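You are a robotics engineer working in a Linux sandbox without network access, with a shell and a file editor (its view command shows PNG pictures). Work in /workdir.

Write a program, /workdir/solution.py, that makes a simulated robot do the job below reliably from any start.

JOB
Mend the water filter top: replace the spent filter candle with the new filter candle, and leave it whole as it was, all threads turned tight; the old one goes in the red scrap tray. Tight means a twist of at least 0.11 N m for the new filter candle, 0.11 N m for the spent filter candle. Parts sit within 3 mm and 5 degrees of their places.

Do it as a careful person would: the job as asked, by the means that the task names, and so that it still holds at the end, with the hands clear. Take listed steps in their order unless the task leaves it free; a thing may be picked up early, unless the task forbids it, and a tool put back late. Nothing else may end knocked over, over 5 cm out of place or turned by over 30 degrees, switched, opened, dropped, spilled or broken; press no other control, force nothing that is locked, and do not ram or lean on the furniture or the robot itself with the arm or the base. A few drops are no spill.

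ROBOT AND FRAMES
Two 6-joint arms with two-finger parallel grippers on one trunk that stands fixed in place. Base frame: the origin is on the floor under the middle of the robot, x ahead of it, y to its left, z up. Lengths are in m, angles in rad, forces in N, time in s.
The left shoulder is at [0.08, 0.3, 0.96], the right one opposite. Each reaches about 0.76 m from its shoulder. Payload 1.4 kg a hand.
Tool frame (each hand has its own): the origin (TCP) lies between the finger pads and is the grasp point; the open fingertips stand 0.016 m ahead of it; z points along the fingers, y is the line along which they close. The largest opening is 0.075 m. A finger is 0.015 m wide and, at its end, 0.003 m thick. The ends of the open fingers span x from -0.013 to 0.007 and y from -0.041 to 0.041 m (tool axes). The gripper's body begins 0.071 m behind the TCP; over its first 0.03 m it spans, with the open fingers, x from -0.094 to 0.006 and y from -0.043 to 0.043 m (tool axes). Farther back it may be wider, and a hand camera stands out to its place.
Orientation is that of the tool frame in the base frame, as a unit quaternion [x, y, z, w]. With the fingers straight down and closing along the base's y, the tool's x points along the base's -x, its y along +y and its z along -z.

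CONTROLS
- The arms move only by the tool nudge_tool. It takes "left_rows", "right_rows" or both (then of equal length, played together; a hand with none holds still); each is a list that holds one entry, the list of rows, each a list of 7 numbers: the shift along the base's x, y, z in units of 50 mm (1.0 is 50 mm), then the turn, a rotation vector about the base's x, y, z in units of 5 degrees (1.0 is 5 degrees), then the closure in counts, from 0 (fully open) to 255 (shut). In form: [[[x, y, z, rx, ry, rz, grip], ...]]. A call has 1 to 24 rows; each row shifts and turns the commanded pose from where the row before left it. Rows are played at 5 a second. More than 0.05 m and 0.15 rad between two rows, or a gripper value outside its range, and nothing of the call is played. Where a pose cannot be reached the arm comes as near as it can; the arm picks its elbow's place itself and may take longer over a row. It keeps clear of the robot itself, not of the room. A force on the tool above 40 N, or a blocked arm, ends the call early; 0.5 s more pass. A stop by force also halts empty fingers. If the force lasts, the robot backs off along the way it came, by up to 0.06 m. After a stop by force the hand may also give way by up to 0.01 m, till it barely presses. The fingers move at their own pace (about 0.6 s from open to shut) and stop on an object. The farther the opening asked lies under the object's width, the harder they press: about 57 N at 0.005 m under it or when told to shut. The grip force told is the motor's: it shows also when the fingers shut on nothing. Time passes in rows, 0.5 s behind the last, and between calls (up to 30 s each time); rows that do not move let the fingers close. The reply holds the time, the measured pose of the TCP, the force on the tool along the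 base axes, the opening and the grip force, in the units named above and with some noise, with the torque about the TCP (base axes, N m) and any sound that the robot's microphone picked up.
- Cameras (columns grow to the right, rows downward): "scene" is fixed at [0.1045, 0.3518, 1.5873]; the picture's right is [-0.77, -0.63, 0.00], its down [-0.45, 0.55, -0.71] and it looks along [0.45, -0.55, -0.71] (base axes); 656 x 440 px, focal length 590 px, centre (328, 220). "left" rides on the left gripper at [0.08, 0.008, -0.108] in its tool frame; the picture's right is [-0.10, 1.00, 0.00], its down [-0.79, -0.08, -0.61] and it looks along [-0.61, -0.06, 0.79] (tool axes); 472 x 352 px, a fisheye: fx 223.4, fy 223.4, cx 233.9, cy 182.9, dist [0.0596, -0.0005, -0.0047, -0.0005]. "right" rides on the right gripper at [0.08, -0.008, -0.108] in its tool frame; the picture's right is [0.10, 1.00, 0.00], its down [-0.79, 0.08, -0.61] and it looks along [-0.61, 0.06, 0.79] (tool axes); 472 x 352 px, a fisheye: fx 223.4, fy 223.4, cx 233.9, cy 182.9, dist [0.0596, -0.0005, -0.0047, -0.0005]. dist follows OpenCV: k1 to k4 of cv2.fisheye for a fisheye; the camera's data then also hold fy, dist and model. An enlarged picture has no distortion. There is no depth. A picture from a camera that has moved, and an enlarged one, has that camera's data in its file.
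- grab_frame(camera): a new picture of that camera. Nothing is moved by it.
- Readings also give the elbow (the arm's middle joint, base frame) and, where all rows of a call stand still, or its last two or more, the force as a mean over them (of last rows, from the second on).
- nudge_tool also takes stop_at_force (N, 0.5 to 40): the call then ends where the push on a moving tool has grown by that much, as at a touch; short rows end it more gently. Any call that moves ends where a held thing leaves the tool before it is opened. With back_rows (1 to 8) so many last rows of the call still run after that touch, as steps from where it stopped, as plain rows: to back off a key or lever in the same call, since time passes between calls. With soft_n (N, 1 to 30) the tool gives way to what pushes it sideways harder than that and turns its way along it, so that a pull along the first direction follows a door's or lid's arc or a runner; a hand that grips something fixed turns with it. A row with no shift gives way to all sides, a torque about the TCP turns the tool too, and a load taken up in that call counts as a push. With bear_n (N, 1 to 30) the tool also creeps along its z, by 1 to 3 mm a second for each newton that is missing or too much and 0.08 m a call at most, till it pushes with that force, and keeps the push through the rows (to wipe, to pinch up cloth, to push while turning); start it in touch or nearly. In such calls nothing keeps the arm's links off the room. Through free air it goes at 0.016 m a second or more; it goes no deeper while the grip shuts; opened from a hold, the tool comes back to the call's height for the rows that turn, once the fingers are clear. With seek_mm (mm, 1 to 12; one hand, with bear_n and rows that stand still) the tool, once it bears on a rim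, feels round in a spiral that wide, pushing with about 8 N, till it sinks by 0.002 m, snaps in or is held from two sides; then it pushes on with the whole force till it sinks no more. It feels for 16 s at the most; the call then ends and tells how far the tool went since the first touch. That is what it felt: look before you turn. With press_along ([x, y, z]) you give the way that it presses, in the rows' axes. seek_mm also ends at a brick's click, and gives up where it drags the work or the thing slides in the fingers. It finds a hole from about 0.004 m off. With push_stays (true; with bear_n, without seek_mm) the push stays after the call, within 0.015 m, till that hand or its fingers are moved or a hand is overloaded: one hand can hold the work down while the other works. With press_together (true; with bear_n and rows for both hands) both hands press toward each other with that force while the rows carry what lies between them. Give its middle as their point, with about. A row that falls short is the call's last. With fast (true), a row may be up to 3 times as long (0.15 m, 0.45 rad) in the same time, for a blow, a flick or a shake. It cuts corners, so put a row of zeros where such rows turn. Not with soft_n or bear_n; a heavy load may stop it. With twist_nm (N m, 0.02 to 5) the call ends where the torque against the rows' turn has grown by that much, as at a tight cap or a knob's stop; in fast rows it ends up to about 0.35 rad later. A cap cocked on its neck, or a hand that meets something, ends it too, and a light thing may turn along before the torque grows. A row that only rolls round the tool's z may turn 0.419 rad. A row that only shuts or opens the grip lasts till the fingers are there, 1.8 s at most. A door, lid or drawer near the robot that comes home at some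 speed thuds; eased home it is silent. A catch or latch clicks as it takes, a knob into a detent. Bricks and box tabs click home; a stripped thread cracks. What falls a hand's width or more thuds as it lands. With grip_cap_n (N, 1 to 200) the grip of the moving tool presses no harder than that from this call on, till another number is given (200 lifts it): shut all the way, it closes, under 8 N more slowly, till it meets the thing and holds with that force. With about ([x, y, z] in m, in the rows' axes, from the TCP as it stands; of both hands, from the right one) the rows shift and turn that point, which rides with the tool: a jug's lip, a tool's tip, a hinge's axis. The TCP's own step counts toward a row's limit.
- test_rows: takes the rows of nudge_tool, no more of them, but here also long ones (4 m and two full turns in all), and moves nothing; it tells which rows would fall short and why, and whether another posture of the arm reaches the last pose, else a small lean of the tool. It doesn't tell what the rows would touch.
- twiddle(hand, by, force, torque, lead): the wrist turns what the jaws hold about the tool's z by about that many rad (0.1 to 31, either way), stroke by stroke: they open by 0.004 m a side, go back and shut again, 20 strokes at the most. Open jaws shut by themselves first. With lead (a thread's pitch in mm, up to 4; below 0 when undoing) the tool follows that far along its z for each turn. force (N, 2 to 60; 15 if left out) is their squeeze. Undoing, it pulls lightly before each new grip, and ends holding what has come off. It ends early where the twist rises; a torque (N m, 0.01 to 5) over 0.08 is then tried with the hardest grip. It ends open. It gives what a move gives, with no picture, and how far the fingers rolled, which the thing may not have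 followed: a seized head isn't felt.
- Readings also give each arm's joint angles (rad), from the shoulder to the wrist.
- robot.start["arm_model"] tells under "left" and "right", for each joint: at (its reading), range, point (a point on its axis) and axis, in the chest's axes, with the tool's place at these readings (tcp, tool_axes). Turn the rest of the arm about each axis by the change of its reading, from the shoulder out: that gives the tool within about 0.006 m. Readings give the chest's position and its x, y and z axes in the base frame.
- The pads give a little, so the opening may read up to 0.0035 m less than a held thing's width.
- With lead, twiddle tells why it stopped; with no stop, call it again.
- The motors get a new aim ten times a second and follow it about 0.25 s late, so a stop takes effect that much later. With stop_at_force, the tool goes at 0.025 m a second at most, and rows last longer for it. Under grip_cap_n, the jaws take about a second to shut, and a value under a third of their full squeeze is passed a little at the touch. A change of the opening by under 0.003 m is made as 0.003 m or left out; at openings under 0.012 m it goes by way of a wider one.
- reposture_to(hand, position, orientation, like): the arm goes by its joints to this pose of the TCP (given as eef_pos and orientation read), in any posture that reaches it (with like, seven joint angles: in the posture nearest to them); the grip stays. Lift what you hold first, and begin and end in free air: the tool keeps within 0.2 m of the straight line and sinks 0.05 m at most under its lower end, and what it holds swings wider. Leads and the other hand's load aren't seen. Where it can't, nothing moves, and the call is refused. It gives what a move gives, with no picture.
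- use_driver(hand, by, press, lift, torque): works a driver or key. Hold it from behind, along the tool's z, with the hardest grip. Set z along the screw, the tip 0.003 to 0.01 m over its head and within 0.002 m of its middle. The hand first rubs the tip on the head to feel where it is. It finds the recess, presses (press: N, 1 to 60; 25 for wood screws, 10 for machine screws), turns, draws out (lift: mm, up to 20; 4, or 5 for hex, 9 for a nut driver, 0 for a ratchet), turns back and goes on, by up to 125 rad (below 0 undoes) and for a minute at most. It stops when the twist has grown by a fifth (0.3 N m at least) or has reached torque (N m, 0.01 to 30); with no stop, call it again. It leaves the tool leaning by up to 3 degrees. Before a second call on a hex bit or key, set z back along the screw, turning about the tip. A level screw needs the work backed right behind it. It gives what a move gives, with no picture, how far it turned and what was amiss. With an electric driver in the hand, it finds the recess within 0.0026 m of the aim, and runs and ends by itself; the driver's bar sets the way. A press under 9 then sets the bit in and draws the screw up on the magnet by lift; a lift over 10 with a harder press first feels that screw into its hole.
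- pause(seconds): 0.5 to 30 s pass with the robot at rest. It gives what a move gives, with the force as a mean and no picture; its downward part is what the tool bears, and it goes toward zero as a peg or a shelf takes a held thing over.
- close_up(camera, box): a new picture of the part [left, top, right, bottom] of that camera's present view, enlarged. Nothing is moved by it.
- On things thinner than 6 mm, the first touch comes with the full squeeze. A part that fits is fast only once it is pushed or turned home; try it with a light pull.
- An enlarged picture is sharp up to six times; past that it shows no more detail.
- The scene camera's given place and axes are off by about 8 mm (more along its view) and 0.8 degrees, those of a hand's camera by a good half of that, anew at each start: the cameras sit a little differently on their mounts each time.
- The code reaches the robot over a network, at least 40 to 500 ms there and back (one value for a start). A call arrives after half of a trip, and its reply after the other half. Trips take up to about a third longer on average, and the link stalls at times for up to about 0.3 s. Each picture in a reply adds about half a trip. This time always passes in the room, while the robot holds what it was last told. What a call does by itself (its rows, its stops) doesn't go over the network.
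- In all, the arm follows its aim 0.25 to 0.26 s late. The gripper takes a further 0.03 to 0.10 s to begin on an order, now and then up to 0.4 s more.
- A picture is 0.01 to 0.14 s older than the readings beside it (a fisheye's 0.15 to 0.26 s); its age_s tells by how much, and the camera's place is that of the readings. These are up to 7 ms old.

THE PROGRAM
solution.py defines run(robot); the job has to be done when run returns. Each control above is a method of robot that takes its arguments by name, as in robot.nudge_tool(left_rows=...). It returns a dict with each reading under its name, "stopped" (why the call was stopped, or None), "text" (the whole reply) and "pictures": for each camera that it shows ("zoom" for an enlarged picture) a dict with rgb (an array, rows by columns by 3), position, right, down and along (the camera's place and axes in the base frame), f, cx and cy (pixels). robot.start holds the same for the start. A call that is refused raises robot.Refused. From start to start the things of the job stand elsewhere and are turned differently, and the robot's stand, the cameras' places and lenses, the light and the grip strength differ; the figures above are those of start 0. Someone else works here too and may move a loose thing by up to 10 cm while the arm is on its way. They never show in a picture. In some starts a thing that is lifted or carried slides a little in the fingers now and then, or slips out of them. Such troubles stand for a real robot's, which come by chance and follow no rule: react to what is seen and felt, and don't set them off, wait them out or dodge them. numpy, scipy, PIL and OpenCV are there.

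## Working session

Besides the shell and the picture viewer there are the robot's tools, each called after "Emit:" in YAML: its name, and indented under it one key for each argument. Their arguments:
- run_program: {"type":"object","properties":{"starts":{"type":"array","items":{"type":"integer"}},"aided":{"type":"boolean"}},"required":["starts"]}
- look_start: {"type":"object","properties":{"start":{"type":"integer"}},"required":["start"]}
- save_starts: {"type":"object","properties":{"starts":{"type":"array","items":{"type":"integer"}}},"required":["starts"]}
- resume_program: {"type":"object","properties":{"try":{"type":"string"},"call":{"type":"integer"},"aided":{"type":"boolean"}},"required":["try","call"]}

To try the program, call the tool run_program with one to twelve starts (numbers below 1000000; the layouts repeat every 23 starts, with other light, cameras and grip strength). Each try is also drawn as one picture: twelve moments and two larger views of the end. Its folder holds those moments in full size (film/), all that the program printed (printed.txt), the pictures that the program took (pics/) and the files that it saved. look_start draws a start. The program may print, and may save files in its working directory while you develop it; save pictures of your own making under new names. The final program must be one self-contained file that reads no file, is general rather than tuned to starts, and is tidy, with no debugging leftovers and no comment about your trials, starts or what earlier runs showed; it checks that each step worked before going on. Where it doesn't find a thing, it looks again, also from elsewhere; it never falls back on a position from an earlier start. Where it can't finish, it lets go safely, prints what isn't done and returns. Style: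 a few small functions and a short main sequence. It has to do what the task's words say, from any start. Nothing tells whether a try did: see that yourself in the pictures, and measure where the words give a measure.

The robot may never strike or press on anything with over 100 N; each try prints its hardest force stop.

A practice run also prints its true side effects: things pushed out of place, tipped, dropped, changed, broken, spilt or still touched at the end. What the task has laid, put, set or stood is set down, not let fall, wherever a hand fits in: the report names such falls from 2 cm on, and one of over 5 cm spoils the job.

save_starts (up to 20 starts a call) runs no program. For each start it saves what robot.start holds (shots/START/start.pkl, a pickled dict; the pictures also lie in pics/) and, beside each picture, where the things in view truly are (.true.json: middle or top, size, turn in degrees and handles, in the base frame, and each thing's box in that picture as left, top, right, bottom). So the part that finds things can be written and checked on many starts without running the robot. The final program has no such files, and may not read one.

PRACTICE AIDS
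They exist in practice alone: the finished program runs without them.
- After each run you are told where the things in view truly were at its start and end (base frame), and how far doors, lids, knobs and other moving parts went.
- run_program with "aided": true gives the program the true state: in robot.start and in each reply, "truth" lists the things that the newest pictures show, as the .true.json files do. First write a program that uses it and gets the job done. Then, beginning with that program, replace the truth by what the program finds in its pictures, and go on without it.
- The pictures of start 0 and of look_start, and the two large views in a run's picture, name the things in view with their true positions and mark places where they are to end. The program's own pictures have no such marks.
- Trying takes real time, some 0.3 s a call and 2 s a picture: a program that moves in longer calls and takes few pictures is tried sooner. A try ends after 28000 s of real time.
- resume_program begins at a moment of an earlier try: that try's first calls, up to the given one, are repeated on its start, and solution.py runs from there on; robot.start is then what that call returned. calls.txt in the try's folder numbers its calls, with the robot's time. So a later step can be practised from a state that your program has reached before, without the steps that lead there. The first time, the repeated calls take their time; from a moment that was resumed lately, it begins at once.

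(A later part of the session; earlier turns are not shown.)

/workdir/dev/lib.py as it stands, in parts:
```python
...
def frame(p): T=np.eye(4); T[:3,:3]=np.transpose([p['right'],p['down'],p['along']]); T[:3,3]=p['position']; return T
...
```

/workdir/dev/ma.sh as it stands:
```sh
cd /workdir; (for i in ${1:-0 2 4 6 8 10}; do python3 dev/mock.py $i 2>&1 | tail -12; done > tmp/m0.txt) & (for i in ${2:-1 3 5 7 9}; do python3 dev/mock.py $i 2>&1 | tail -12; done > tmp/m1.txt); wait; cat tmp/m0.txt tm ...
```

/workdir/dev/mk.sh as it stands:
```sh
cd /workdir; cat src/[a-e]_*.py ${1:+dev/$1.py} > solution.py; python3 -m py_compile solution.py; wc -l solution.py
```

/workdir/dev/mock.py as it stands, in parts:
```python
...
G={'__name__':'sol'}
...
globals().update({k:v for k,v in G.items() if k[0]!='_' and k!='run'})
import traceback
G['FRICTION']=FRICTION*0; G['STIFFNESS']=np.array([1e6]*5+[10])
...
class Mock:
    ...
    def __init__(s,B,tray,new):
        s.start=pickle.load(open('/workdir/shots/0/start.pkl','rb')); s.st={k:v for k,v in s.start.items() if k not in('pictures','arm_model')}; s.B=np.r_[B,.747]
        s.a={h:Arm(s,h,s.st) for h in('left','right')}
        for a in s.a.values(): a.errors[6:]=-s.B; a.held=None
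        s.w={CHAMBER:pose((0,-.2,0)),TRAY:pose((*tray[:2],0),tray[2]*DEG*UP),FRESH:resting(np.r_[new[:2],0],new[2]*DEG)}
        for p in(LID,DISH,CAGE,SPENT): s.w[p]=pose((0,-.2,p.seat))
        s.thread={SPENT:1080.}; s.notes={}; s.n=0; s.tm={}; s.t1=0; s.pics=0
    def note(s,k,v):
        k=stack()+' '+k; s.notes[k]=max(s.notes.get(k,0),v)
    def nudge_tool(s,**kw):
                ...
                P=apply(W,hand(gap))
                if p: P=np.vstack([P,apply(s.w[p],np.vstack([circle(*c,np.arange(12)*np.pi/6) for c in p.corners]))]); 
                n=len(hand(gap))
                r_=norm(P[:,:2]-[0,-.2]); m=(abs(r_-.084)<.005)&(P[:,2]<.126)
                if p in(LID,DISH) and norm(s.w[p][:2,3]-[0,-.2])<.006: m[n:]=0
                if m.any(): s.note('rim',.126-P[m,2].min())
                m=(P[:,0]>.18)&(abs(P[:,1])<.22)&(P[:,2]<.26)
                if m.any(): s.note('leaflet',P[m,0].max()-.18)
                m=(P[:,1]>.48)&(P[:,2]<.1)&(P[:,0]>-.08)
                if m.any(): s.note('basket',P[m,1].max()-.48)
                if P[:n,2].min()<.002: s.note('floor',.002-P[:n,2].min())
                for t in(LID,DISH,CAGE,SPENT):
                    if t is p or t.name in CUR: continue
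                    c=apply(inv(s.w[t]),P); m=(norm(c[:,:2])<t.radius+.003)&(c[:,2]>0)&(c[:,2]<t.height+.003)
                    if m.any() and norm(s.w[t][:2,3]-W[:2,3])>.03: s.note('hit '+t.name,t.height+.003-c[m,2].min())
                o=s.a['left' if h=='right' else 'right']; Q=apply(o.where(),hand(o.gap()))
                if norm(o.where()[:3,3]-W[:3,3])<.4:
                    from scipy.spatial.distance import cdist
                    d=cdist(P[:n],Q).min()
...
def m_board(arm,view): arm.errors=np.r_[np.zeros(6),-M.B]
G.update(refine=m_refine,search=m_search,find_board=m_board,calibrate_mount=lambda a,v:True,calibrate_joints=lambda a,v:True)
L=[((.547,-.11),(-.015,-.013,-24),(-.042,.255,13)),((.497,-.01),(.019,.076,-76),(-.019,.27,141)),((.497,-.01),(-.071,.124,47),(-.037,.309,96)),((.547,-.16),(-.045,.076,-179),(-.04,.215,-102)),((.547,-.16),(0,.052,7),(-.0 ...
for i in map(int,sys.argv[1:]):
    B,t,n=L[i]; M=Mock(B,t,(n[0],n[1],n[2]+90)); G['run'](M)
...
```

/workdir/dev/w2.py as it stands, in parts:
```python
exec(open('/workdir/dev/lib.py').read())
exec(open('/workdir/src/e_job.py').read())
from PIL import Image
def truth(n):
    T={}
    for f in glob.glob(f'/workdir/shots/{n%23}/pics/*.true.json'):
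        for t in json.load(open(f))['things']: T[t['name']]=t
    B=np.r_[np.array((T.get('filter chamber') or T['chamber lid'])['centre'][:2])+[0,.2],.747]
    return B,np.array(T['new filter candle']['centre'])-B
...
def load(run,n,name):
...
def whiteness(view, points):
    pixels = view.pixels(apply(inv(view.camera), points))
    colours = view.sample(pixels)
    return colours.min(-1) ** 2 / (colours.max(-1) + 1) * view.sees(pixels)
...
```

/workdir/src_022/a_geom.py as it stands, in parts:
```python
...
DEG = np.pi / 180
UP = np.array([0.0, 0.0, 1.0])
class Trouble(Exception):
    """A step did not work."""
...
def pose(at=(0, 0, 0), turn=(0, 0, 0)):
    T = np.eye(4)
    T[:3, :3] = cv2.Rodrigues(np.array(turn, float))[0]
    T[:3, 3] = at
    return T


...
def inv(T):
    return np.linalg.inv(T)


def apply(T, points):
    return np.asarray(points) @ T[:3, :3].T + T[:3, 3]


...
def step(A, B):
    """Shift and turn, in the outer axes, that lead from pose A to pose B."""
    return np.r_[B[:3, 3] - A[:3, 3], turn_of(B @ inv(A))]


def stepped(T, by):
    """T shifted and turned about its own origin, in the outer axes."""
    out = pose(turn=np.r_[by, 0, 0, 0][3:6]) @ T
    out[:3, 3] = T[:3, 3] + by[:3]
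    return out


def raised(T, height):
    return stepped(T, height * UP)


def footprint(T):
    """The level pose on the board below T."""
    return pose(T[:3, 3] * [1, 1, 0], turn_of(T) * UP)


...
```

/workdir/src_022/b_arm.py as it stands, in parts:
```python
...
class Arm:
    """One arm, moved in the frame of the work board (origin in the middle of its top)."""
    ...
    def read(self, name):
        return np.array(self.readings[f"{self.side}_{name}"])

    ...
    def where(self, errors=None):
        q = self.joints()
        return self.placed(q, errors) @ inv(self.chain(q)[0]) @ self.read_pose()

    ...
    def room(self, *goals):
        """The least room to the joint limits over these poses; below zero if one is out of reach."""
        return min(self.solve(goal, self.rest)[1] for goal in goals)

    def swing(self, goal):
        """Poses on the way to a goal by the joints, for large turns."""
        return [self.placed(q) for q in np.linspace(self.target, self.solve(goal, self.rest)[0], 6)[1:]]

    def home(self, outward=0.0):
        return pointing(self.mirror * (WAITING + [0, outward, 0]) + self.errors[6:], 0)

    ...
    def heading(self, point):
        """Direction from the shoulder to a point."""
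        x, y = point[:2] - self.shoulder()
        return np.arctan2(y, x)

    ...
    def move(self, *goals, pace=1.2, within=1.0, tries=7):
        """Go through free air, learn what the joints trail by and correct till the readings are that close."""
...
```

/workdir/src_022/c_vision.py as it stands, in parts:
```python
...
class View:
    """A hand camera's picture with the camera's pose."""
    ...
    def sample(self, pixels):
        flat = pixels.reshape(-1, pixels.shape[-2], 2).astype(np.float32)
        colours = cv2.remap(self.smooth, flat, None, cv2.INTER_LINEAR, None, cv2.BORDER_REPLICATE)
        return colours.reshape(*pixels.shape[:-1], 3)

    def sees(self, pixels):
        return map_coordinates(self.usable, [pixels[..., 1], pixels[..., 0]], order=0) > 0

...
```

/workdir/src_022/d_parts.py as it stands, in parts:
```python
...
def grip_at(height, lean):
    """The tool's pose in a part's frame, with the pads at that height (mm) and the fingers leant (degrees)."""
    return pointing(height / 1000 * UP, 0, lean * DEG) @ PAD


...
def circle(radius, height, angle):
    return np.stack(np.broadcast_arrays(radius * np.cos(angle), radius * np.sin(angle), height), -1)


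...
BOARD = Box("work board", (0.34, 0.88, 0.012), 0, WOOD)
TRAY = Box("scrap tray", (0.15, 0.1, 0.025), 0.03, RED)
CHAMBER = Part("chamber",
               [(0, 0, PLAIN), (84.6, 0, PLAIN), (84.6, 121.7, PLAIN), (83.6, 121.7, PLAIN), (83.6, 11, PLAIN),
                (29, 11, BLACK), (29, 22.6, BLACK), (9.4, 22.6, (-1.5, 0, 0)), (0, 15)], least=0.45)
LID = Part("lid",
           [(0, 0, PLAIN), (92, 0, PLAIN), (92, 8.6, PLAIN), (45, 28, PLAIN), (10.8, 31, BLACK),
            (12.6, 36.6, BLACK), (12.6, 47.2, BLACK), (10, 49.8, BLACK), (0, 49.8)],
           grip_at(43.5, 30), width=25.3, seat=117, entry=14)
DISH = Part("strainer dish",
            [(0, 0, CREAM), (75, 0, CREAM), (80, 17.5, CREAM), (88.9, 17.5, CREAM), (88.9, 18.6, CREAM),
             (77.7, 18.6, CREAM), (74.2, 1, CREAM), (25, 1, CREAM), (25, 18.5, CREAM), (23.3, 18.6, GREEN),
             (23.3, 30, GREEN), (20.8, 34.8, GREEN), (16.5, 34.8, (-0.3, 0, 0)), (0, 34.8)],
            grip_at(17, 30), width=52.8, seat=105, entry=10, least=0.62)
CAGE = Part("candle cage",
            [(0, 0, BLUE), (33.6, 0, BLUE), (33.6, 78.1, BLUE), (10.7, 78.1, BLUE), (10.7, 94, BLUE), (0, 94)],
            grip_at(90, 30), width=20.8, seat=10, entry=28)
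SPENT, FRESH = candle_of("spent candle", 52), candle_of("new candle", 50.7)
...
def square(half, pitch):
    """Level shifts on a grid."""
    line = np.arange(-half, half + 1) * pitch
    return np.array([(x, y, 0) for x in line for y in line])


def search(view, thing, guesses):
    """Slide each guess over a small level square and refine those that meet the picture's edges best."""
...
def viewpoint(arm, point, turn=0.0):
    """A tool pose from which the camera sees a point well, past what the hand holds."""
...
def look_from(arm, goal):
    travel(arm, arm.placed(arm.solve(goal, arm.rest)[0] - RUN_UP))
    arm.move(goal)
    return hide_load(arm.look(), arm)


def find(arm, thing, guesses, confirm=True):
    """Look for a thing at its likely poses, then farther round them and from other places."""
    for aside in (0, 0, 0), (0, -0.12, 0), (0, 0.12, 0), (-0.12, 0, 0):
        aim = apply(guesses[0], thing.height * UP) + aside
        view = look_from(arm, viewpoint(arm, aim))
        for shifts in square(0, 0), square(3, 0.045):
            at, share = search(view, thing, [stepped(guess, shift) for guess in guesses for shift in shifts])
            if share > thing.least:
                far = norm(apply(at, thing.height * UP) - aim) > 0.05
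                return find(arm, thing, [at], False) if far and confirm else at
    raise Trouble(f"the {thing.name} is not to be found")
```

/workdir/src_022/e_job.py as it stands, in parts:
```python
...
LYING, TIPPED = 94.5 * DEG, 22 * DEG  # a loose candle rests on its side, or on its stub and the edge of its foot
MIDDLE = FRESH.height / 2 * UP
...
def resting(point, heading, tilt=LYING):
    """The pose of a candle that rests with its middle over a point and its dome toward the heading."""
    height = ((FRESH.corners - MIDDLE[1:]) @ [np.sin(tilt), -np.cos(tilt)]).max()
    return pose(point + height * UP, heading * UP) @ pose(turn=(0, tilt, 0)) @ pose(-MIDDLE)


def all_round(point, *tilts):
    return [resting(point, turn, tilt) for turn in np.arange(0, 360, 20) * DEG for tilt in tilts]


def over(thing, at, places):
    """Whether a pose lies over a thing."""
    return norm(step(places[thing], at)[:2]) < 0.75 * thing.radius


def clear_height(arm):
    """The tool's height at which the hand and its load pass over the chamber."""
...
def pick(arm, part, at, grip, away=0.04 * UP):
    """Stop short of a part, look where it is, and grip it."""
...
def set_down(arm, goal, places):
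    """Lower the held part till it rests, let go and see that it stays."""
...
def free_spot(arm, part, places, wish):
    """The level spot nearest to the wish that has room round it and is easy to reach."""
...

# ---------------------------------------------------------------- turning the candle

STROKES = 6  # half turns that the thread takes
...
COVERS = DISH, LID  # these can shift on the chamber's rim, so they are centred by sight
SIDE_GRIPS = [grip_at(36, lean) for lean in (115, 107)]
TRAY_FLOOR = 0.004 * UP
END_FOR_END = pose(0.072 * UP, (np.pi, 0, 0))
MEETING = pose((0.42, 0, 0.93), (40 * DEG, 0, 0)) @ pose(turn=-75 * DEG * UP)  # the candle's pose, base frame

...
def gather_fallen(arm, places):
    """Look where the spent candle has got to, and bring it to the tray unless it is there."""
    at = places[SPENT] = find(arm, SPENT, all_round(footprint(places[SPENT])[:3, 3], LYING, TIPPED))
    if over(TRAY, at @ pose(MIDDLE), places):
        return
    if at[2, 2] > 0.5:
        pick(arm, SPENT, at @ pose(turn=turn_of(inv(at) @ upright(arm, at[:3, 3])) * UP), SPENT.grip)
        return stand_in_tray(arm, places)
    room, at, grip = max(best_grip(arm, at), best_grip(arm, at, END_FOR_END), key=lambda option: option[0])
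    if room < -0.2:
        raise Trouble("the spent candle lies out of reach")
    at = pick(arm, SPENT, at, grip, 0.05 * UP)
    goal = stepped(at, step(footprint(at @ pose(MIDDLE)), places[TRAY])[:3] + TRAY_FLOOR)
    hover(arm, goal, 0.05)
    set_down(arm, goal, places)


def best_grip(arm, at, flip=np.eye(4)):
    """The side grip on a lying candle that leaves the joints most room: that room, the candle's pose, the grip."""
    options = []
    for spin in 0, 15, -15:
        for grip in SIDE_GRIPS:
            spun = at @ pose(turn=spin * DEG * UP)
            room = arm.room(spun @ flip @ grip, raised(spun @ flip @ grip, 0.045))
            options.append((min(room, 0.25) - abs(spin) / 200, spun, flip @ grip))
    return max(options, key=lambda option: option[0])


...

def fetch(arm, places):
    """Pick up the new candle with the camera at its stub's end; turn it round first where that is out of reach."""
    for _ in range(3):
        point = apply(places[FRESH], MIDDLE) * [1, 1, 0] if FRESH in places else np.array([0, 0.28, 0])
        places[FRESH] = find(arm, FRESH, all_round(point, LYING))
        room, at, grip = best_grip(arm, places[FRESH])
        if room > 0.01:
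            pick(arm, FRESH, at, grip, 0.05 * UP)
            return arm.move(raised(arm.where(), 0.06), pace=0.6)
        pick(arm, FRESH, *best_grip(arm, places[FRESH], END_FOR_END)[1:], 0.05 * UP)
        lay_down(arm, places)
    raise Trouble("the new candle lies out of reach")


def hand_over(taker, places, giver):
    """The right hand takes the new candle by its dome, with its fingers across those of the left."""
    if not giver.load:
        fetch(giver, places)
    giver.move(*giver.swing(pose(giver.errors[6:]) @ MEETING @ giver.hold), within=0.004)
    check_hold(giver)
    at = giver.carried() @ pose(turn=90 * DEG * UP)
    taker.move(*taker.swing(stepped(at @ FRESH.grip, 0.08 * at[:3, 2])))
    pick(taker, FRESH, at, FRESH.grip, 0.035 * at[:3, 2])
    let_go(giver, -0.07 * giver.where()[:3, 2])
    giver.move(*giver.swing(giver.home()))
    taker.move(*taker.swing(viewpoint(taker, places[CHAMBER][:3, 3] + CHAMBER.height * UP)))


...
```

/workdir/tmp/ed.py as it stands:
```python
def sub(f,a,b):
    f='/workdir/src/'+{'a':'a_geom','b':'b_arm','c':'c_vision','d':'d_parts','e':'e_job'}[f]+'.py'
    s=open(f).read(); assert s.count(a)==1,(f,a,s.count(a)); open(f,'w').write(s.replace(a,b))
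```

View /workdir/tmp/a.png

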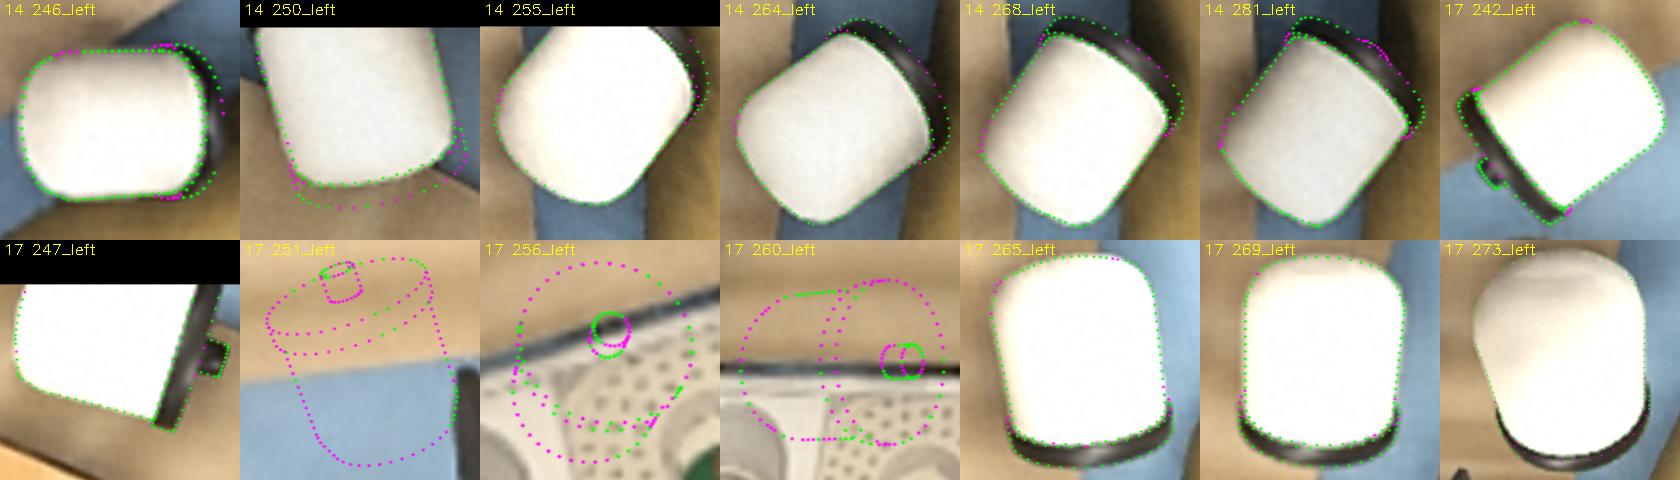

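```bash
cd /workdir && cat tmp/ed.py && python3 - <<'E'
exec(open('/workdir/tmp/ed.py').read())
sub('c','''    def sees(self, pixels):
''','''    def whiteness(self, points):
        """How white the picture is at points of the board's frame."""
        pixels = self.pixels(apply(inv(self.camera), points))
        colours = self.sample(pixels)
        return colours.min(-1) ** 2 / (colours.max(-1) + 1) * self.sees(pixels)

    def sees(self, pixels):
''')
sub('d','''def find(arm, thing, guesses, confirm=True):
''','''def whitest_spot(arm):
    """Look over the board left of the chamber, where nothing is as white as the new candle."""
    spots = np.mgrid[-0.2:0.14:0.005, -0.08:0.52:0.005, 0:1].T[0]
    views = [look_from(arm, viewpoint(arm, np.array([-0.08, y, 0]))) for y in (0.15, 0.36)]
    white = np.max([view.whiteness(spots + FRESH.radius * UP) for view in views], 0)
    return spots.reshape(-1, 3)[cv2.blur(white, (11, 11)).argmax()]


def other_candle(view, thing, at):
    """The two candles have the same outline, but only the new one is white."""
    white = view.whiteness(apply(at, circle(0.012, 0.045, np.arange(6)))).max() > 80
    return thing is (SPENT if white else FRESH)


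def find(arm, thing, guesses, confirm=True):
''')
sub('d','''            if share > thing.least:
                far''','''            if share > thing.least and not other_candle(view, thing, at):
                far''')
sub('e','''def all_round(point, *tilts):
    return [resting(point, turn, tilt) for turn in np.arange(0, 360, 20) * DEG for tilt in tilts]
''','''def all_round(point, *tilts):
    """The ways in which a loose candle may rest at a point; by the board's edge, either end may hang down."""
    if off_board(point) > -0.03:
        point, tilts = point - BOARD.size[2] * UP, (*tilts, *np.array([72, 83, 108]) * DEG)
    return [resting(point, turn, tilt) for turn in np.arange(0, 360, 20) * DEG for tilt in tilts]


def off_board(points):
    return (abs(points[..., :2]) - BOARD.size[:2] / 2).max(-1)
''')
sub('e','''SIDE_GRIPS = [grip_at(36, lean) for lean in (115, 107)]
TRAY_FLOOR = 0.004 * UP
END_FOR_END = pose(0.072 * UP, (np.pi, 0, 0))
''','''TRAY_FLOOR = 0.004 * UP
''')
sub('e','''# ---------------------------------------------------------------- turning the candle
''','''# ---------------------------------------------------------------- a lying candle

END_FOR_END = pose(0.072 * UP, (np.pi, 0, 0))
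SIDE_GRIPS = [flip @ grip_at(36, lean) for flip in (END_FOR_END, pose()) for lean in (115, 107, 90, 72)]
GIVING_GRIPS = [grip_at(36, lean) for lean in (115, 107)]  # these leave the dome free for the other hand
HAND = np.array([(x, y, -0.071) for x in np.linspace(-0.094, 0.006, 4) for y in (-0.043, 0, 0.043)]  # its body,
                + [(x, y, -0.035) for x in (-0.04, 0.006) for y in (-0.05, 0.05)]  # fingers
                + [(x, y, -0.095) for x in (0.05, 0.1) for y in (-0.02, 0.02)])  # and camera, from below


def clearance(tool, part, places):
    """How far the hand stays from the other things, and from whatever stands round the board."""
    points = apply(tool, HAND)
    gaps = [np.maximum(0.05 - off_board(points), points[:, 2] - 0.1)]
    for thing, at in places.items():
        if thing is not part:
            x, y, z = apply(inv(at), points).T
            gaps.append(np.maximum(np.hypot(x, y) - thing.radius, z - thing.height) - 0.01)
    return np.min(gaps)


def ease(arm, tool, part, places):
    """How easily the hand comes down to a pose; below zero where it is out of reach or cramped."""
    return min(arm.room(tool, raised(tool, 0.045)), 10 * clearance(tool, part, places), 0.25)


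def best_grip(arm, part, at, grips, places):
    """The easiest of these grips on a lying candle: its ease, the candle's pose and the grip."""
    options = []
    for spin in 0, 15, -15:
        spun = at @ pose(turn=spin * DEG * UP)
        options += [(ease(arm, spun @ grip, part, places) - abs(spin) / 200, spun, grip) for grip in grips]
    return max(options, key=lambda option: option[0])


def pick_lying(arm, part, places, grips=SIDE_GRIPS):
    score, at, grip = best_grip(arm, part, places[part], grips, places)
    if score < -0.3:
        raise Trouble(f"the {part.name} lies out of reach")
    return pick(arm, part, at, grip, 0.05 * UP)


def lay_down(arm, places):
    """Lay the new candle on the board so that it is easy to pick up again."""
    spots = [free_spot(arm, FRESH, places, np.array([0, y, 0])) for y in (0.3, 0.34, 0.26)]
    goals = [resting(spot, arm.heading(spot) + turn * DEG) for spot in spots for turn in (80, -80, 95, -95)]
    goal = max(goals, key=lambda goal: min(ease(arm, goal @ arm.hold, FRESH, places),
                                           best_grip(arm, FRESH, goal, GIVING_GRIPS, places)[0]))
    arm.move(raised(arm.where(), 0.09), pace=0.6)
    arm.move(*arm.swing(raised(goal, 0.09) @ arm.hold))
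    set_down(arm, goal, places)


# ---------------------------------------------------------------- turning the candle
''')
s=open('/workdir/src/e_job.py').read()
a=s.index('    room, at, grip = max(best_grip(arm, at), best_grip'); b=s.index('    goal = stepped(at, step(footprint(at @ pose(MIDDLE))')
s=s[:a]+'    at = pick_lying(arm, SPENT, places)\n'+s[b:]
a=s.index('def best_grip(arm, at, flip'); b=s.index('def hand_over(')
s=s[:a]+'''def fetch(arm, places):
    """Pick up the new candle ready to hand it over; where it lies badly for that, lay it down anew first."""
    for _ in range(3):
        places[FRESH] = find(arm, FRESH, all_round(whitest_spot(arm), LYING))
        if best_grip(arm, FRESH, places[FRESH], GIVING_GRIPS, places)[0] > 0.01:
            pick_lying(arm, FRESH, places, GIVING_GRIPS)
            return arm.move(raised(arm.where(), 0.06), pace=0.6)
        pick_lying(arm, FRESH, places)
        lay_down(arm, places)
    raise Trouble("the new candle lies out of reach")


'''+s[b:]
open('/workdir/src/e_job.py','w').write(s)
E
cat > dev/w4.py <<'E'
__name__='x'
exec(open('/workdir/dev/w2.py').read())
import time
for n,names in (14,['246','255','264','268','281']),(17,['242','247','265','269']):
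  for name in names:
    v=load('022',n,name+'_left')
    for off in (0,0),(.012,0),(0,-.012),(-.01,.01):
        p=np.r_[truth(n)[1][:2]+off,0]; t0=time.time()
        T,sh=search(v,FRESH,all_round(p,LYING))
        print(v.tag,'share %.2f'%sh,'err',((apply(T,MIDDLE)-truth(n)[1])*1000).round(),'az %.0f tilt %.0f'%(np.arctan2(T[1,2],T[0,2])/DEG,np.arccos(T[2,2])/DEG),other_candle(v,FRESH,T),'%.1fs'%(time.time()-t0))
E
python3 dev/w4.py
```

```text
def sub(f,a,b):
    f='/workdir/src/'+{'a':'a_geom','b':'b_arm','c':'c_vision','d':'d_parts','e':'e_job'}[f]+'.py'
    s=open(f).read(); assert s.count(a)==1,(f,a,s.count(a)); open(f,'w').write(s.replace(a,b))
14 246_left share 0.82 err [1. 2. 0.] az -53 tilt 72 False 0.8s
14 246_left share 0.82 err [1. 2. 0.] az -52 tilt 72 False 0.8s
14 246_left share 0.83 err [1. 2. 0.] az -53 tilt 72 False 0.8s
14 246_left share 0.82 err [1. 2. 0.] az -53 tilt 72 False 0.8s
14 255_left share 0.88 err [-0.  2. -0.] az -55 tilt 71 False 0.8s
14 255_left share 0.85 err [-0.  2. -0.] az -55 tilt 71 False 0.9s
14 255_left share 0.89 err [-0.  2. -0.] az -55 tilt 71 False 0.8s
14 255_left share 0.88 err [-0.  2. -0.] az -55 tilt 71 False 0.8s
14 264_left share 0.85 err [ 1.  2. -3.] az -55 tilt 72 False 0.8s
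14 264_left share 0.85 err [ 1.  2. -3.] az -55 tilt 71 False 0.8s
14 264_left share 0.85 err [ 1.  2. -3.] az -55 tilt 71 False 0.6s
14 264_left share 0.85 err [ 1.  2. -3.] az -55 tilt 72 False 0.6s
14 268_left share 0.85 err [-0.  1.  1.] az -56 tilt 71 False 0.6s
14 268_left share 0.85 err [-0.  2.  1.] az -56 tilt 71 False 0.6s
14 268_left share 0.85 err [-0.  1.  1.] az -56 tilt 71 False 0.6s
14 268_left share 0.85 err [-0.  1.  1.] az -56 tilt 71 False 0.6s
14 281_left share 0.76 err [-1.  1.  2.] az -56 tilt 71 False 0.6s
14 281_left share 0.77 err [-1.  1.  2.] az -56 tilt 71 False 0.6s
14 281_left share 0.76 err [-1.  1.  2.] az -56 tilt 71 False 0.6s
14 281_left share 0.79 err [-2.  0.  3.] az -55 tilt 71 False 0.6s
17 242_left share 0.88 err [-1.  3. -3.] az -167 tilt 93 False 0.6s
17 242_left share 0.89 err [-1.  3. -2.] az -168 tilt 93 False 0.6s
17 242_left share 0.89 err [-1.  3. -2.] az -168 tilt 93 False 0.6s
17 242_left share 0.88 err [-1.  3. -2.] az -168 tilt 93 False 0.6s
17 247_left share 0.95 err [-1.  1.  0.] az -169 tilt 93 False 0.6s
17 247_left share 0.94 err [-1.  1.  0.] az -169 tilt 93 False 0.6s
17 247_left share 0.95 err [-1.  1.  0.] az -169 tilt 93 False 0.6s
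17 247_left share 0.95 err [-1.  1.  0.] az -169 tilt 93 False 0.6s
17 265_left share 0.90 err [-2.  1. -1.] az -169 tilt 93 False 0.6s
17 265_left share 0.90 err [-2.  1. -0.] az -168 tilt 93 False 0.6s
17 265_left share 0.89 err [-2.  1. -1.] az -168 tilt 93 False 0.6s
17 265_left share 0.90 err [-2.  1. -1.] az -169 tilt 93 False 0.6s
17 269_left share 0.92 err [-3.  0. -1.] az -169 tilt 93 False 0.6s
17 269_left share 0.93 err [-2.  0. -1.] az -169 tilt 93 False 0.7s
17 269_left share 0.93 err [-3.  0. -1.] az -169 tilt 93 False 0.6s
17 269_left share 0.92 err [-3.  0. -1.] az -169 tilt 93 False 0.6s
```

```bash
cd /workdir && python3 - <<'E'
s=open('dev/mock.py').read()
s=s.replace("G.update(refine=m_refine,","""_ws=G['whitest_spot']
def m_white(arm):
    c=apply(M.w[FRESH],MIDDLE); seen=[]
    old=View.whiteness
    def w(v,pts):
        px=v.pixels(apply(inv(v.camera),c+square(1,.025))); seen.append(v.sees(px).mean()); return old(v,pts)
    View.whiteness=w; _ws(arm); View.whiteness=old
    if max(seen)<.9: M.note('white unseen',1-max(seen))
    return c*[1,1,0]
G.update(whitest_spot=m_white,other_candle=lambda *a:False,refine=m_refine,""")
s=s.replace("FRESH:resting(np.r_[new[:2],0],new[2]*DEG)}","FRESH:resting(np.r_[new[:2],0],new[2]*DEG) if len(new)<4 else resting(np.r_[new[:2],-.012],new[2]*DEG,new[3]*DEG)}")
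s=s.replace("m=(P[:,1]>.48)&(P[:,2]<.1)&(P[:,0]>-.08)\n                if m.any(): s.note('basket',P[m,1].max()-.48)","m=(P[:,1]>.49+np.maximum(.078-P[:,2],0)*.15)&(P[:,2]<.085)&(P[:,0]>-.09)\n                if m.any(): s.note('basket',np.minimum(P[m,1]-.49,.085-P[m,2]).max())")
s=s.replace("if P[:n,2].min()<.002: s.note('floor',.002-P[:n,2].min())","zz=P[:n,2]+.012*(off_board(P[:n])>0)\n                if zz.min()<.002: s.note('floor',.002-zz.min())")
a=s.index('for i in map(int')
s=s[:a]+'''L+=[((.447,-.11),(-.03,.112,54),(-.018,.343,8)),((.547,-.16),(0,.082,30),(-.042,.203,-77)),((.447,-.06),(-.131,.037,-43),(.042,.064,130)),((.447,-.06),(-.049,.162,-151),(-.017,.455,-145,72)),((.497,-.01),(-.097,.032,-63),(-.033,.268,-17)),((.497,-.11),(-.023,.022,-86),(.003,.226,-66)),((.497,-.01),(.026,.057,-19),(-.108,.423,103)),((.497,-.06),(-.058,.086,66),(.012,.267,22)),((.497,-.06),(-.129,.052,-152),(.022,.361,35)),((.547,-.06),(-.136,-.011,-43),(-.075,.159,168)),((.397,-.01),(-.048,.144,103),(.026,.317,0)),((.497,-.01),(.006,.019,9),(-.036,.25,-37))]
def fetch_only(M):
    readings,places=dict(M.start),{}
    right,left=arms=Arm(M,'right',readings),Arm(M,'left',readings)
    for a in arms: a.errors=a.known=np.r_[np.zeros(6),-M.B]
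    M.w[SPENT]=resting(M.w[TRAY][:3,3]+.004*UP,np.pi/2,TIPPED); del M.thread[SPENT]
    for p,at in(LID,(-.14,-.54,-.012)),(DISH,(-.11,-.35,0)),(CAGE,(-.14,-.18,0)): M.w[p]=pose(at)
    places.update({p:M.w[p] for p in M.w if p is not FRESH})
    G['travel'](right,right.home(.12))
    old=G['pick']; picks=[]
    def pk(arm,part,at,grip,*a): picks.append('%s%d'%('F' if grip[2,0]>0 else 'S',np.degrees(np.arccos(-grip[2,2])))); return old(arm,part,at,grip,*a)
    G['pick']=pk
    try: G['fetch'](left,places)
    except Trouble as t: print('FAIL',t)
    G['pick']=old; return picks
for i in sys.argv[1:]:
    if i[0]=='f':
        i=int(i[1:])
        if i<len(L): B,t,n=L[i]
        else:
            r=np.random.default_rng(i); B=(r.choice([.397,.447,.497,.547]),r.choice([-.01,-.06,-.11,-.16]))
            while 1:
                t=(r.uniform(-.14,.05),r.uniform(-.02,.17),r.uniform(0,180)); n=(r.uniform(-.12,.07),r.uniform(.03,.45),r.uniform(0,360))
                if np.hypot(t[0]-n[0],t[1]-n[1])>.125: break
        M=Mock(B,t,(n[0],n[1],n[2]+90,*n[3:])); p=fetch_only(M)
        print('==',i,np.round(B,2),np.round(t[:2],2),np.round(n,2),p,'time %.0f'%M.st['time_s'],{k:round(v,3) for k,v in M.notes.items()}); continue
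    i=int(i); B,t,n=L[i]; M=Mock(B,t,(n[0],n[1],n[2]+90,*n[3:])); G['run'](M)
    print('==',i,'time %.0f'%M.st['time_s'],'calls',M.n,'pics',M.pics,{t.name[:5]:(T[:3,3]*1000).round().tolist() for t,T in M.w.items() if t not in(TRAY,CHAMBER)})
    if i==0: print({k:round(v) for k,v in M.tm.items()})
    for k,v in M.notes.items(): print('   ',k,'%.3f'%v)
'''
open('dev/mock.py','w').write(s)
E
time (python3 dev/mock.py f{0..11} > tmp/m0.txt 2>&1 & python3 dev/mock.py f{12..22} > tmp/m1.txt 2>&1; wait); cat tmp/m0.txt tmp/m1.txt | sed 's/np.float64//g' | cut -c1-260
```

```text
== 0 [ 0.55 -0.11] [-0.02 -0.01] [-0.04  0.26 13.  ] ['F65', 'S107'] time 79 {}
== 1 [ 0.5  -0.01] [0.02 0.08] [-2.00e-02  2.70e-01  1.41e+02] ['F65', 'S115'] time 75 {}
== 2 [ 0.5  -0.01] [-0.07  0.12] [-4.0e-02  3.1e-01  9.6e+01] ['F65', 'S115'] time 72 {}
== 3 [ 0.55 -0.16] [-0.04  0.08] [-4.00e-02  2.20e-01 -1.02e+02] ['S107'] time 26 {}
== 4 [ 0.55 -0.16] [0.   0.05] [-2.00e-02  3.30e-01 -1.18e+02] ['S115'] time 26 {}
== 5 [ 0.5  -0.11] [-0.09  0.13] [-1.0e-02  3.1e-01 -4.6e+01] ['S115'] time 26 {}
== 6 [ 0.55 -0.16] [0.05 0.01] [-5.00e-02  2.80e-01 -1.51e+02] ['S115'] time 26 {}
== 7 [ 0.4  -0.06] [0.03 0.05] [ 1.0e-02  3.3e-01 -1.8e+01] ['S115'] time 28 {}
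== 8 [ 0.5  -0.16] [-0.   -0.01] [ 0.    0.22 17.  ] ['F65', 'S115'] time 69 {}
== 9 [ 0.55 -0.11] [-0.07  0.11] [-0.    0.27 94.  ] ['F73', 'S107'] time 75 {}
== 10 [ 0.55 -0.01] [0.05 0.13] [3.0e-02 2.2e-01 9.0e+01] ['F65', 'S107'] time 74 {}
== 11 [ 0.45 -0.11] [-0.03  0.11] [-0.02  0.34  8.  ] ['S107'] time 32 {}
== 12 [ 0.55 -0.16] [0.   0.08] [-4.0e-02  2.0e-01 -7.7e+01] ['S115'] time 27 {}
== 13 [ 0.45 -0.06] [-0.13  0.04] [4.0e-02 6.0e-02 1.3e+02] ['S107'] time 33 {}
== 14 [ 0.45 -0.06] [-0.05  0.16] [-2.00e-02  4.60e-01 -1.45e+02  7.20e+01] ['S72', 'S107'] time 70 {'fetch.pick_lying.pick.close_on basket': (0.001), 'fetch.lay_down basket': (0.002)}
== 15 [ 0.5  -0.01] [-0.1   0.03] [ -0.03   0.27 -17.  ] ['S115'] time 27 {}
== 16 [ 0.5  -0.11] [-0.02  0.02] [  0.     0.23 -66.  ] ['S115'] time 27 {}
== 17 [ 0.5  -0.01] [0.03 0.06] [ -0.11   0.42 103.  ] ['F90', 'S115'] time 68 {}
== 18 [ 0.5  -0.06] [-0.06  0.09] [1.0e-02 2.7e-01 2.2e+01] ['F65', 'S115'] time 68 {}
== 19 [ 0.5  -0.06] [-0.13  0.05] [2.0e-02 3.6e-01 3.5e+01] ['F90', 'S115'] time 69 {}
== 20 [ 0.55 -0.06] [-0.14 -0.01] [-8.00e-02  1.60e-01  1.68e+02] ['S115'] time 32 {}
== 21 [ 0.4  -0.01] [-0.05  0.14] [0.03 0.32 0.  ] ['S107'] time 28 {}
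== 22 [ 0.5  -0.01] [0.01 0.02] [ -0.04   0.25 -37.  ] ['S115'] time 27 {}
real	0m36.216s
user	0m54.637s
sys	0m0.555s
```

```bash
cd /workdir && sed -i "s/^import traceback/import traceback; np.set_printoptions(suppress=True)/" dev/mock.py && time (python3 dev/mock.py f{100..149} > tmp/m0.txt 2>&1 & python3 dev/mock.py f{150..199} > tmp/m1.txt 2>&1; wait); cat tmp/m0.txt tmp/m1.txt | sed 's/np.float64//g' | grep -v '{}$' | cut -c1-330; cat tmp/m0.txt tmp/m1.txt | grep -o "\['.*'\]" | sort | uniq -c | sort -rn
```

```text
== 106 [ 0.5  -0.16] [-0.13  0.  ] [  0.06   0.09 117.22] ['S72', 'S115'] time 83 {'fetch white unseen': (0.111)}
== 139 [ 0.45 -0.06] [0.05 0.01] [ 0.    0.44 34.09] ['F108', 'S115'] time 70 {'fetch white unseen': (0.111)}
== 165 [ 0.5  -0.06] [0.05 0.17] [  0.     0.45 246.43] ['S90', 'S115'] time 70 {'fetch white unseen': (0.111)}
== 169 [ 0.55 -0.06] [-0.06  0.04] [ 0.05  0.44 34.56] ['F90', 'S115'] time 71 {'fetch white unseen': (0.111)}
== 196 [ 0.45 -0.16] [-0.07 -0.  ] [  0.06   0.38 217.67] ['S107'] time 27 {'fetch white unseen': (0.111)}
== 198 [ 0.45 -0.16] [ 0.02 -0.  ] [  0.03   0.41 165.12] ['S107'] time 32 {'fetch white unseen': (0.111)}
     38 ['S115']
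     26 ['S107']
      8 ['F65', 'S115']
      7 ['F108', 'S115']
      5 ['F65', 'S107']
      4 ['F90', 'S115']
      3 ['F73', 'S115']
      3 ['F73', 'S107']
      1 ['S90', 'S115']
      1 ['S72', 'S115']
      1 ['S72', 'S107']
      1 ['S115', 'S115']
      1 ['S115', 'S107']
      1 ['F90', 'S107']
real	1m53.180s
user	3m31.845s
sys	0m1.207s
```

```bash
cd /workdir && grep -l "left the tool\|left the fingers" runs/*/printed.txt | while read f; do d=$(dirname $f); echo "$d inj=$(grep -c INJ $d/solution.py) $(grep -h 'left the tool' $d/dev.txt 2>/dev/null | grep '!!' | cut -c1-70 | tr '\n' '|')"; done; cat dev/inj1.py; python3 - <<'E'
import glob,os
from PIL import Image, ImageDraw
fs=sorted(glob.glob('/workdir/runs/022_start22/pics/*_right.png'))
print([os.path.basename(f)[:3] for f in fs])
E
```

```text
runs/005_start0 inj=0 
runs/012_start30 inj=0 253 381 screw_in.start_thread.line_up.hover.travel !! stopped in row 4|
runs/017_start75 inj=0 441 687 put_back.hover.travel !! stopped in row 7 (right hand): the he|
runs/019_start122 inj=1 413 662 put_back.hover.travel !! stopped in row 6 (right hand): the he|
runs/021_start166 inj=1 386 588 put_back.hover.travel !! stopped in row 6 (right hand): the he|
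runs/022_start22 inj=0 

# ---- injected slips
_TRAYS=[(.532,-.123),(.516,.066),(.426,.114),(.502,-.084),(.547,-.108),(.41,.018),(.596,-.148),(.431,-.011),(.493,-.172),(.477,.004),(.421,.029),(.417,.002)]
_PLAN=[
 [('comes_off',FRESH,1,.035,1)],
 [('comes_off',SPENT,1,.03,1)],
 [('comes_off',SPENT,1,.015,1),('comes_off',FRESH,1,.02,1)],
 [],
 [('comes_off',FRESH,1,.04,1)],
 [],
 [('comes_off',SPENT,1,.04,1)],
 [],
 [],
 [('start_thread',FRESH,-1,.025,1)],
 [],
 [],
]
_MISS={3:(.1,.03,0),8:(-.02,.12,0),10:(.08,-.09,0)}
_run2=run
def run(robot):
    import traceback
    t=[x.get('top') or x['centre'] for x in robot.start['truth'] if 'scrap tray' in x['name']][0][:2]
    k=int(np.argmin(norm(np.array(_TRAYS)-t))); plan=list(_PLAN[k]); old=Arm.play
    if k in _MISS:
        lu=globals()['line_up']
        def once(arm,thing,places):
            globals()['line_up']=lu; print('inject miss'); return lu(arm,thing,places)+_MISS[k]
        globals()['line_up']=once
    def play(a,aims,**o):
        if plan and a.load is plan[0][1] and not o:
            task,part,sign,h,inside=plan[0]; st=[f.name for f in traceback.extract_stack()]
            if task in st and not(task=='lift_out' and 'put_back' in st):
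                c=a.carried(); A=[a.command]+aims; P=np.array([c[:3,3]+x[:3,3]-a.command[:3,3] for x in A]); r=norm(P[:,:2]-[0,-.2])
                if sign: H=sign*(P[:,2]-(part.seat if inside else .027*(a.side=='left'))-h); ok=(r<.05)==bool(inside)
                else: H=r-h-.03; ok=r>0
                for i in range(1,len(A)):
                    if H[i-1]<0<=H[i] and ok[i]:
                        del plan[0]; mid=stepped(A[i-1],step(A[i-1],A[i])*(-H[i-1]/(H[i]-H[i-1])))
                        old(a,A[1:i]+[mid]); a.robot.say('INJECT',part.name,a.carried()[:3,3]*1000); print('inject',task,part.name,sign,h)
                        a.grip=float(255*(1-(part.width+.012)/OPEN)); old(a,[mid,mid,mid]+([raised(mid,.01)]))
                        a.target=a.joints(); g=a.gap; a.gap=lambda:0.0; a.robot.say('FELL',a.robot.true(part))
                        ob=globals()['back_off']
                        def bo(arm,places):
                            ob(arm,places)
                            if arm is a: del a.gap; globals()['back_off']=ob
                        globals()['back_off']=bo
                        raise Trouble('injected slip')
        return old(a,aims,**o)
    Arm.play=play
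    _run2(robot)
['000', '005', '007', '012', '017', '022', '027', '032', '037', '042', '052', '061', '066', '071', '080', '088', '093', '098', '104', '112', '117', '121', '197', '203', '206', '215', '219', '265', '268', '280', '283', '300', '307', '312', '407', '412', '416', '421', '433', '437', '441', '445', '454', '458', '464', '473', '481', '485', '490', '494', '502', '511', '518', '534']
```

View /workdir/runs/022_start22/film.png

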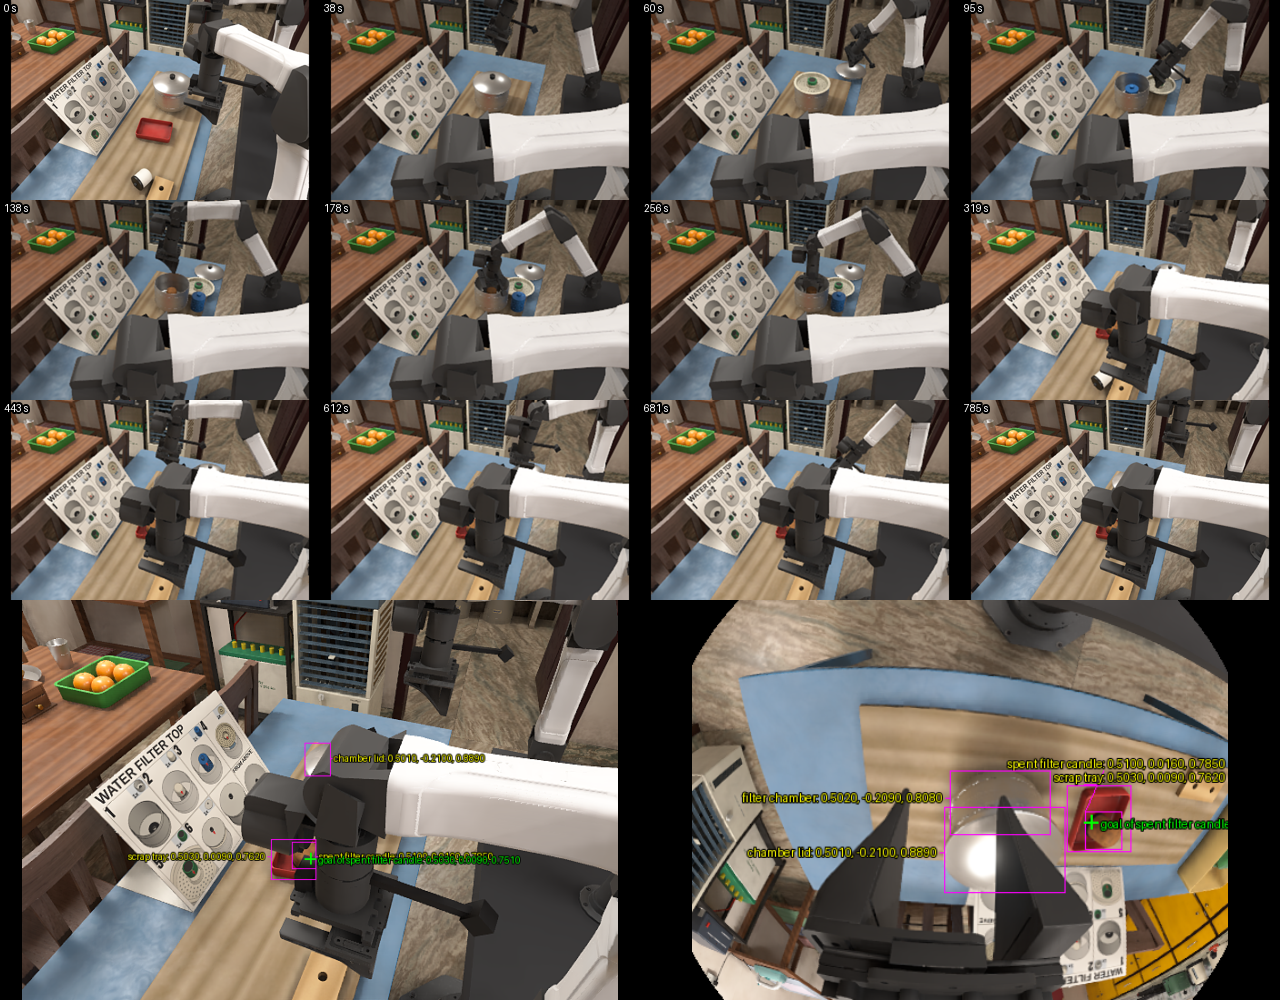

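```bash
cd /workdir && bash dev/ma.sh "13 14" "17 20" && bash dev/mk.sh rec2
```

```text
== 13 time 634 calls 286 pics 58 {'new c': [-3.0, -200.0, 21.0], 'lid': [-2.0, -200.0, 119.0], 'strai': [-2.0, -200.0, 107.0], 'candl': [-2.0, -200.0, 12.0], 'spent': [-122.0, 28.0, 5.0]}
== 14 time 675 calls 303 pics 62 {'new c': [-3.0, -200.0, 21.0], 'lid': [-2.0, -200.0, 119.0], 'strai': [-2.0, -200.0, 107.0], 'candl': [-2.0, -200.0, 12.0], 'spent': [-39.0, 154.0, 5.0]}
    start_thread.hand_over.fetch.pick_lying.pick.close_on basket 0.001
    start_thread.hand_over.fetch.lay_down basket 0.002
== 17 time 676 calls 308 pics 62 {'new c': [-3.0, -200.0, 21.0], 'lid': [-2.0, -200.0, 119.0], 'strai': [-2.0, -200.0, 107.0], 'candl': [-2.0, -200.0, 12.0], 'spent': [36.0, 49.0, 5.0]}
== 20 time 626 calls 286 pics 58 {'new c': [-3.0, -200.0, 21.0], 'lid': [-2.0, -200.0, 119.0], 'strai': [-2.0, -200.0, 107.0], 'candl': [-2.0, -200.0, 12.0], 'spent': [-129.0, -22.0, 5.0]}
    survey.find unseen scrap tray 0.644
1273 solution.py
```

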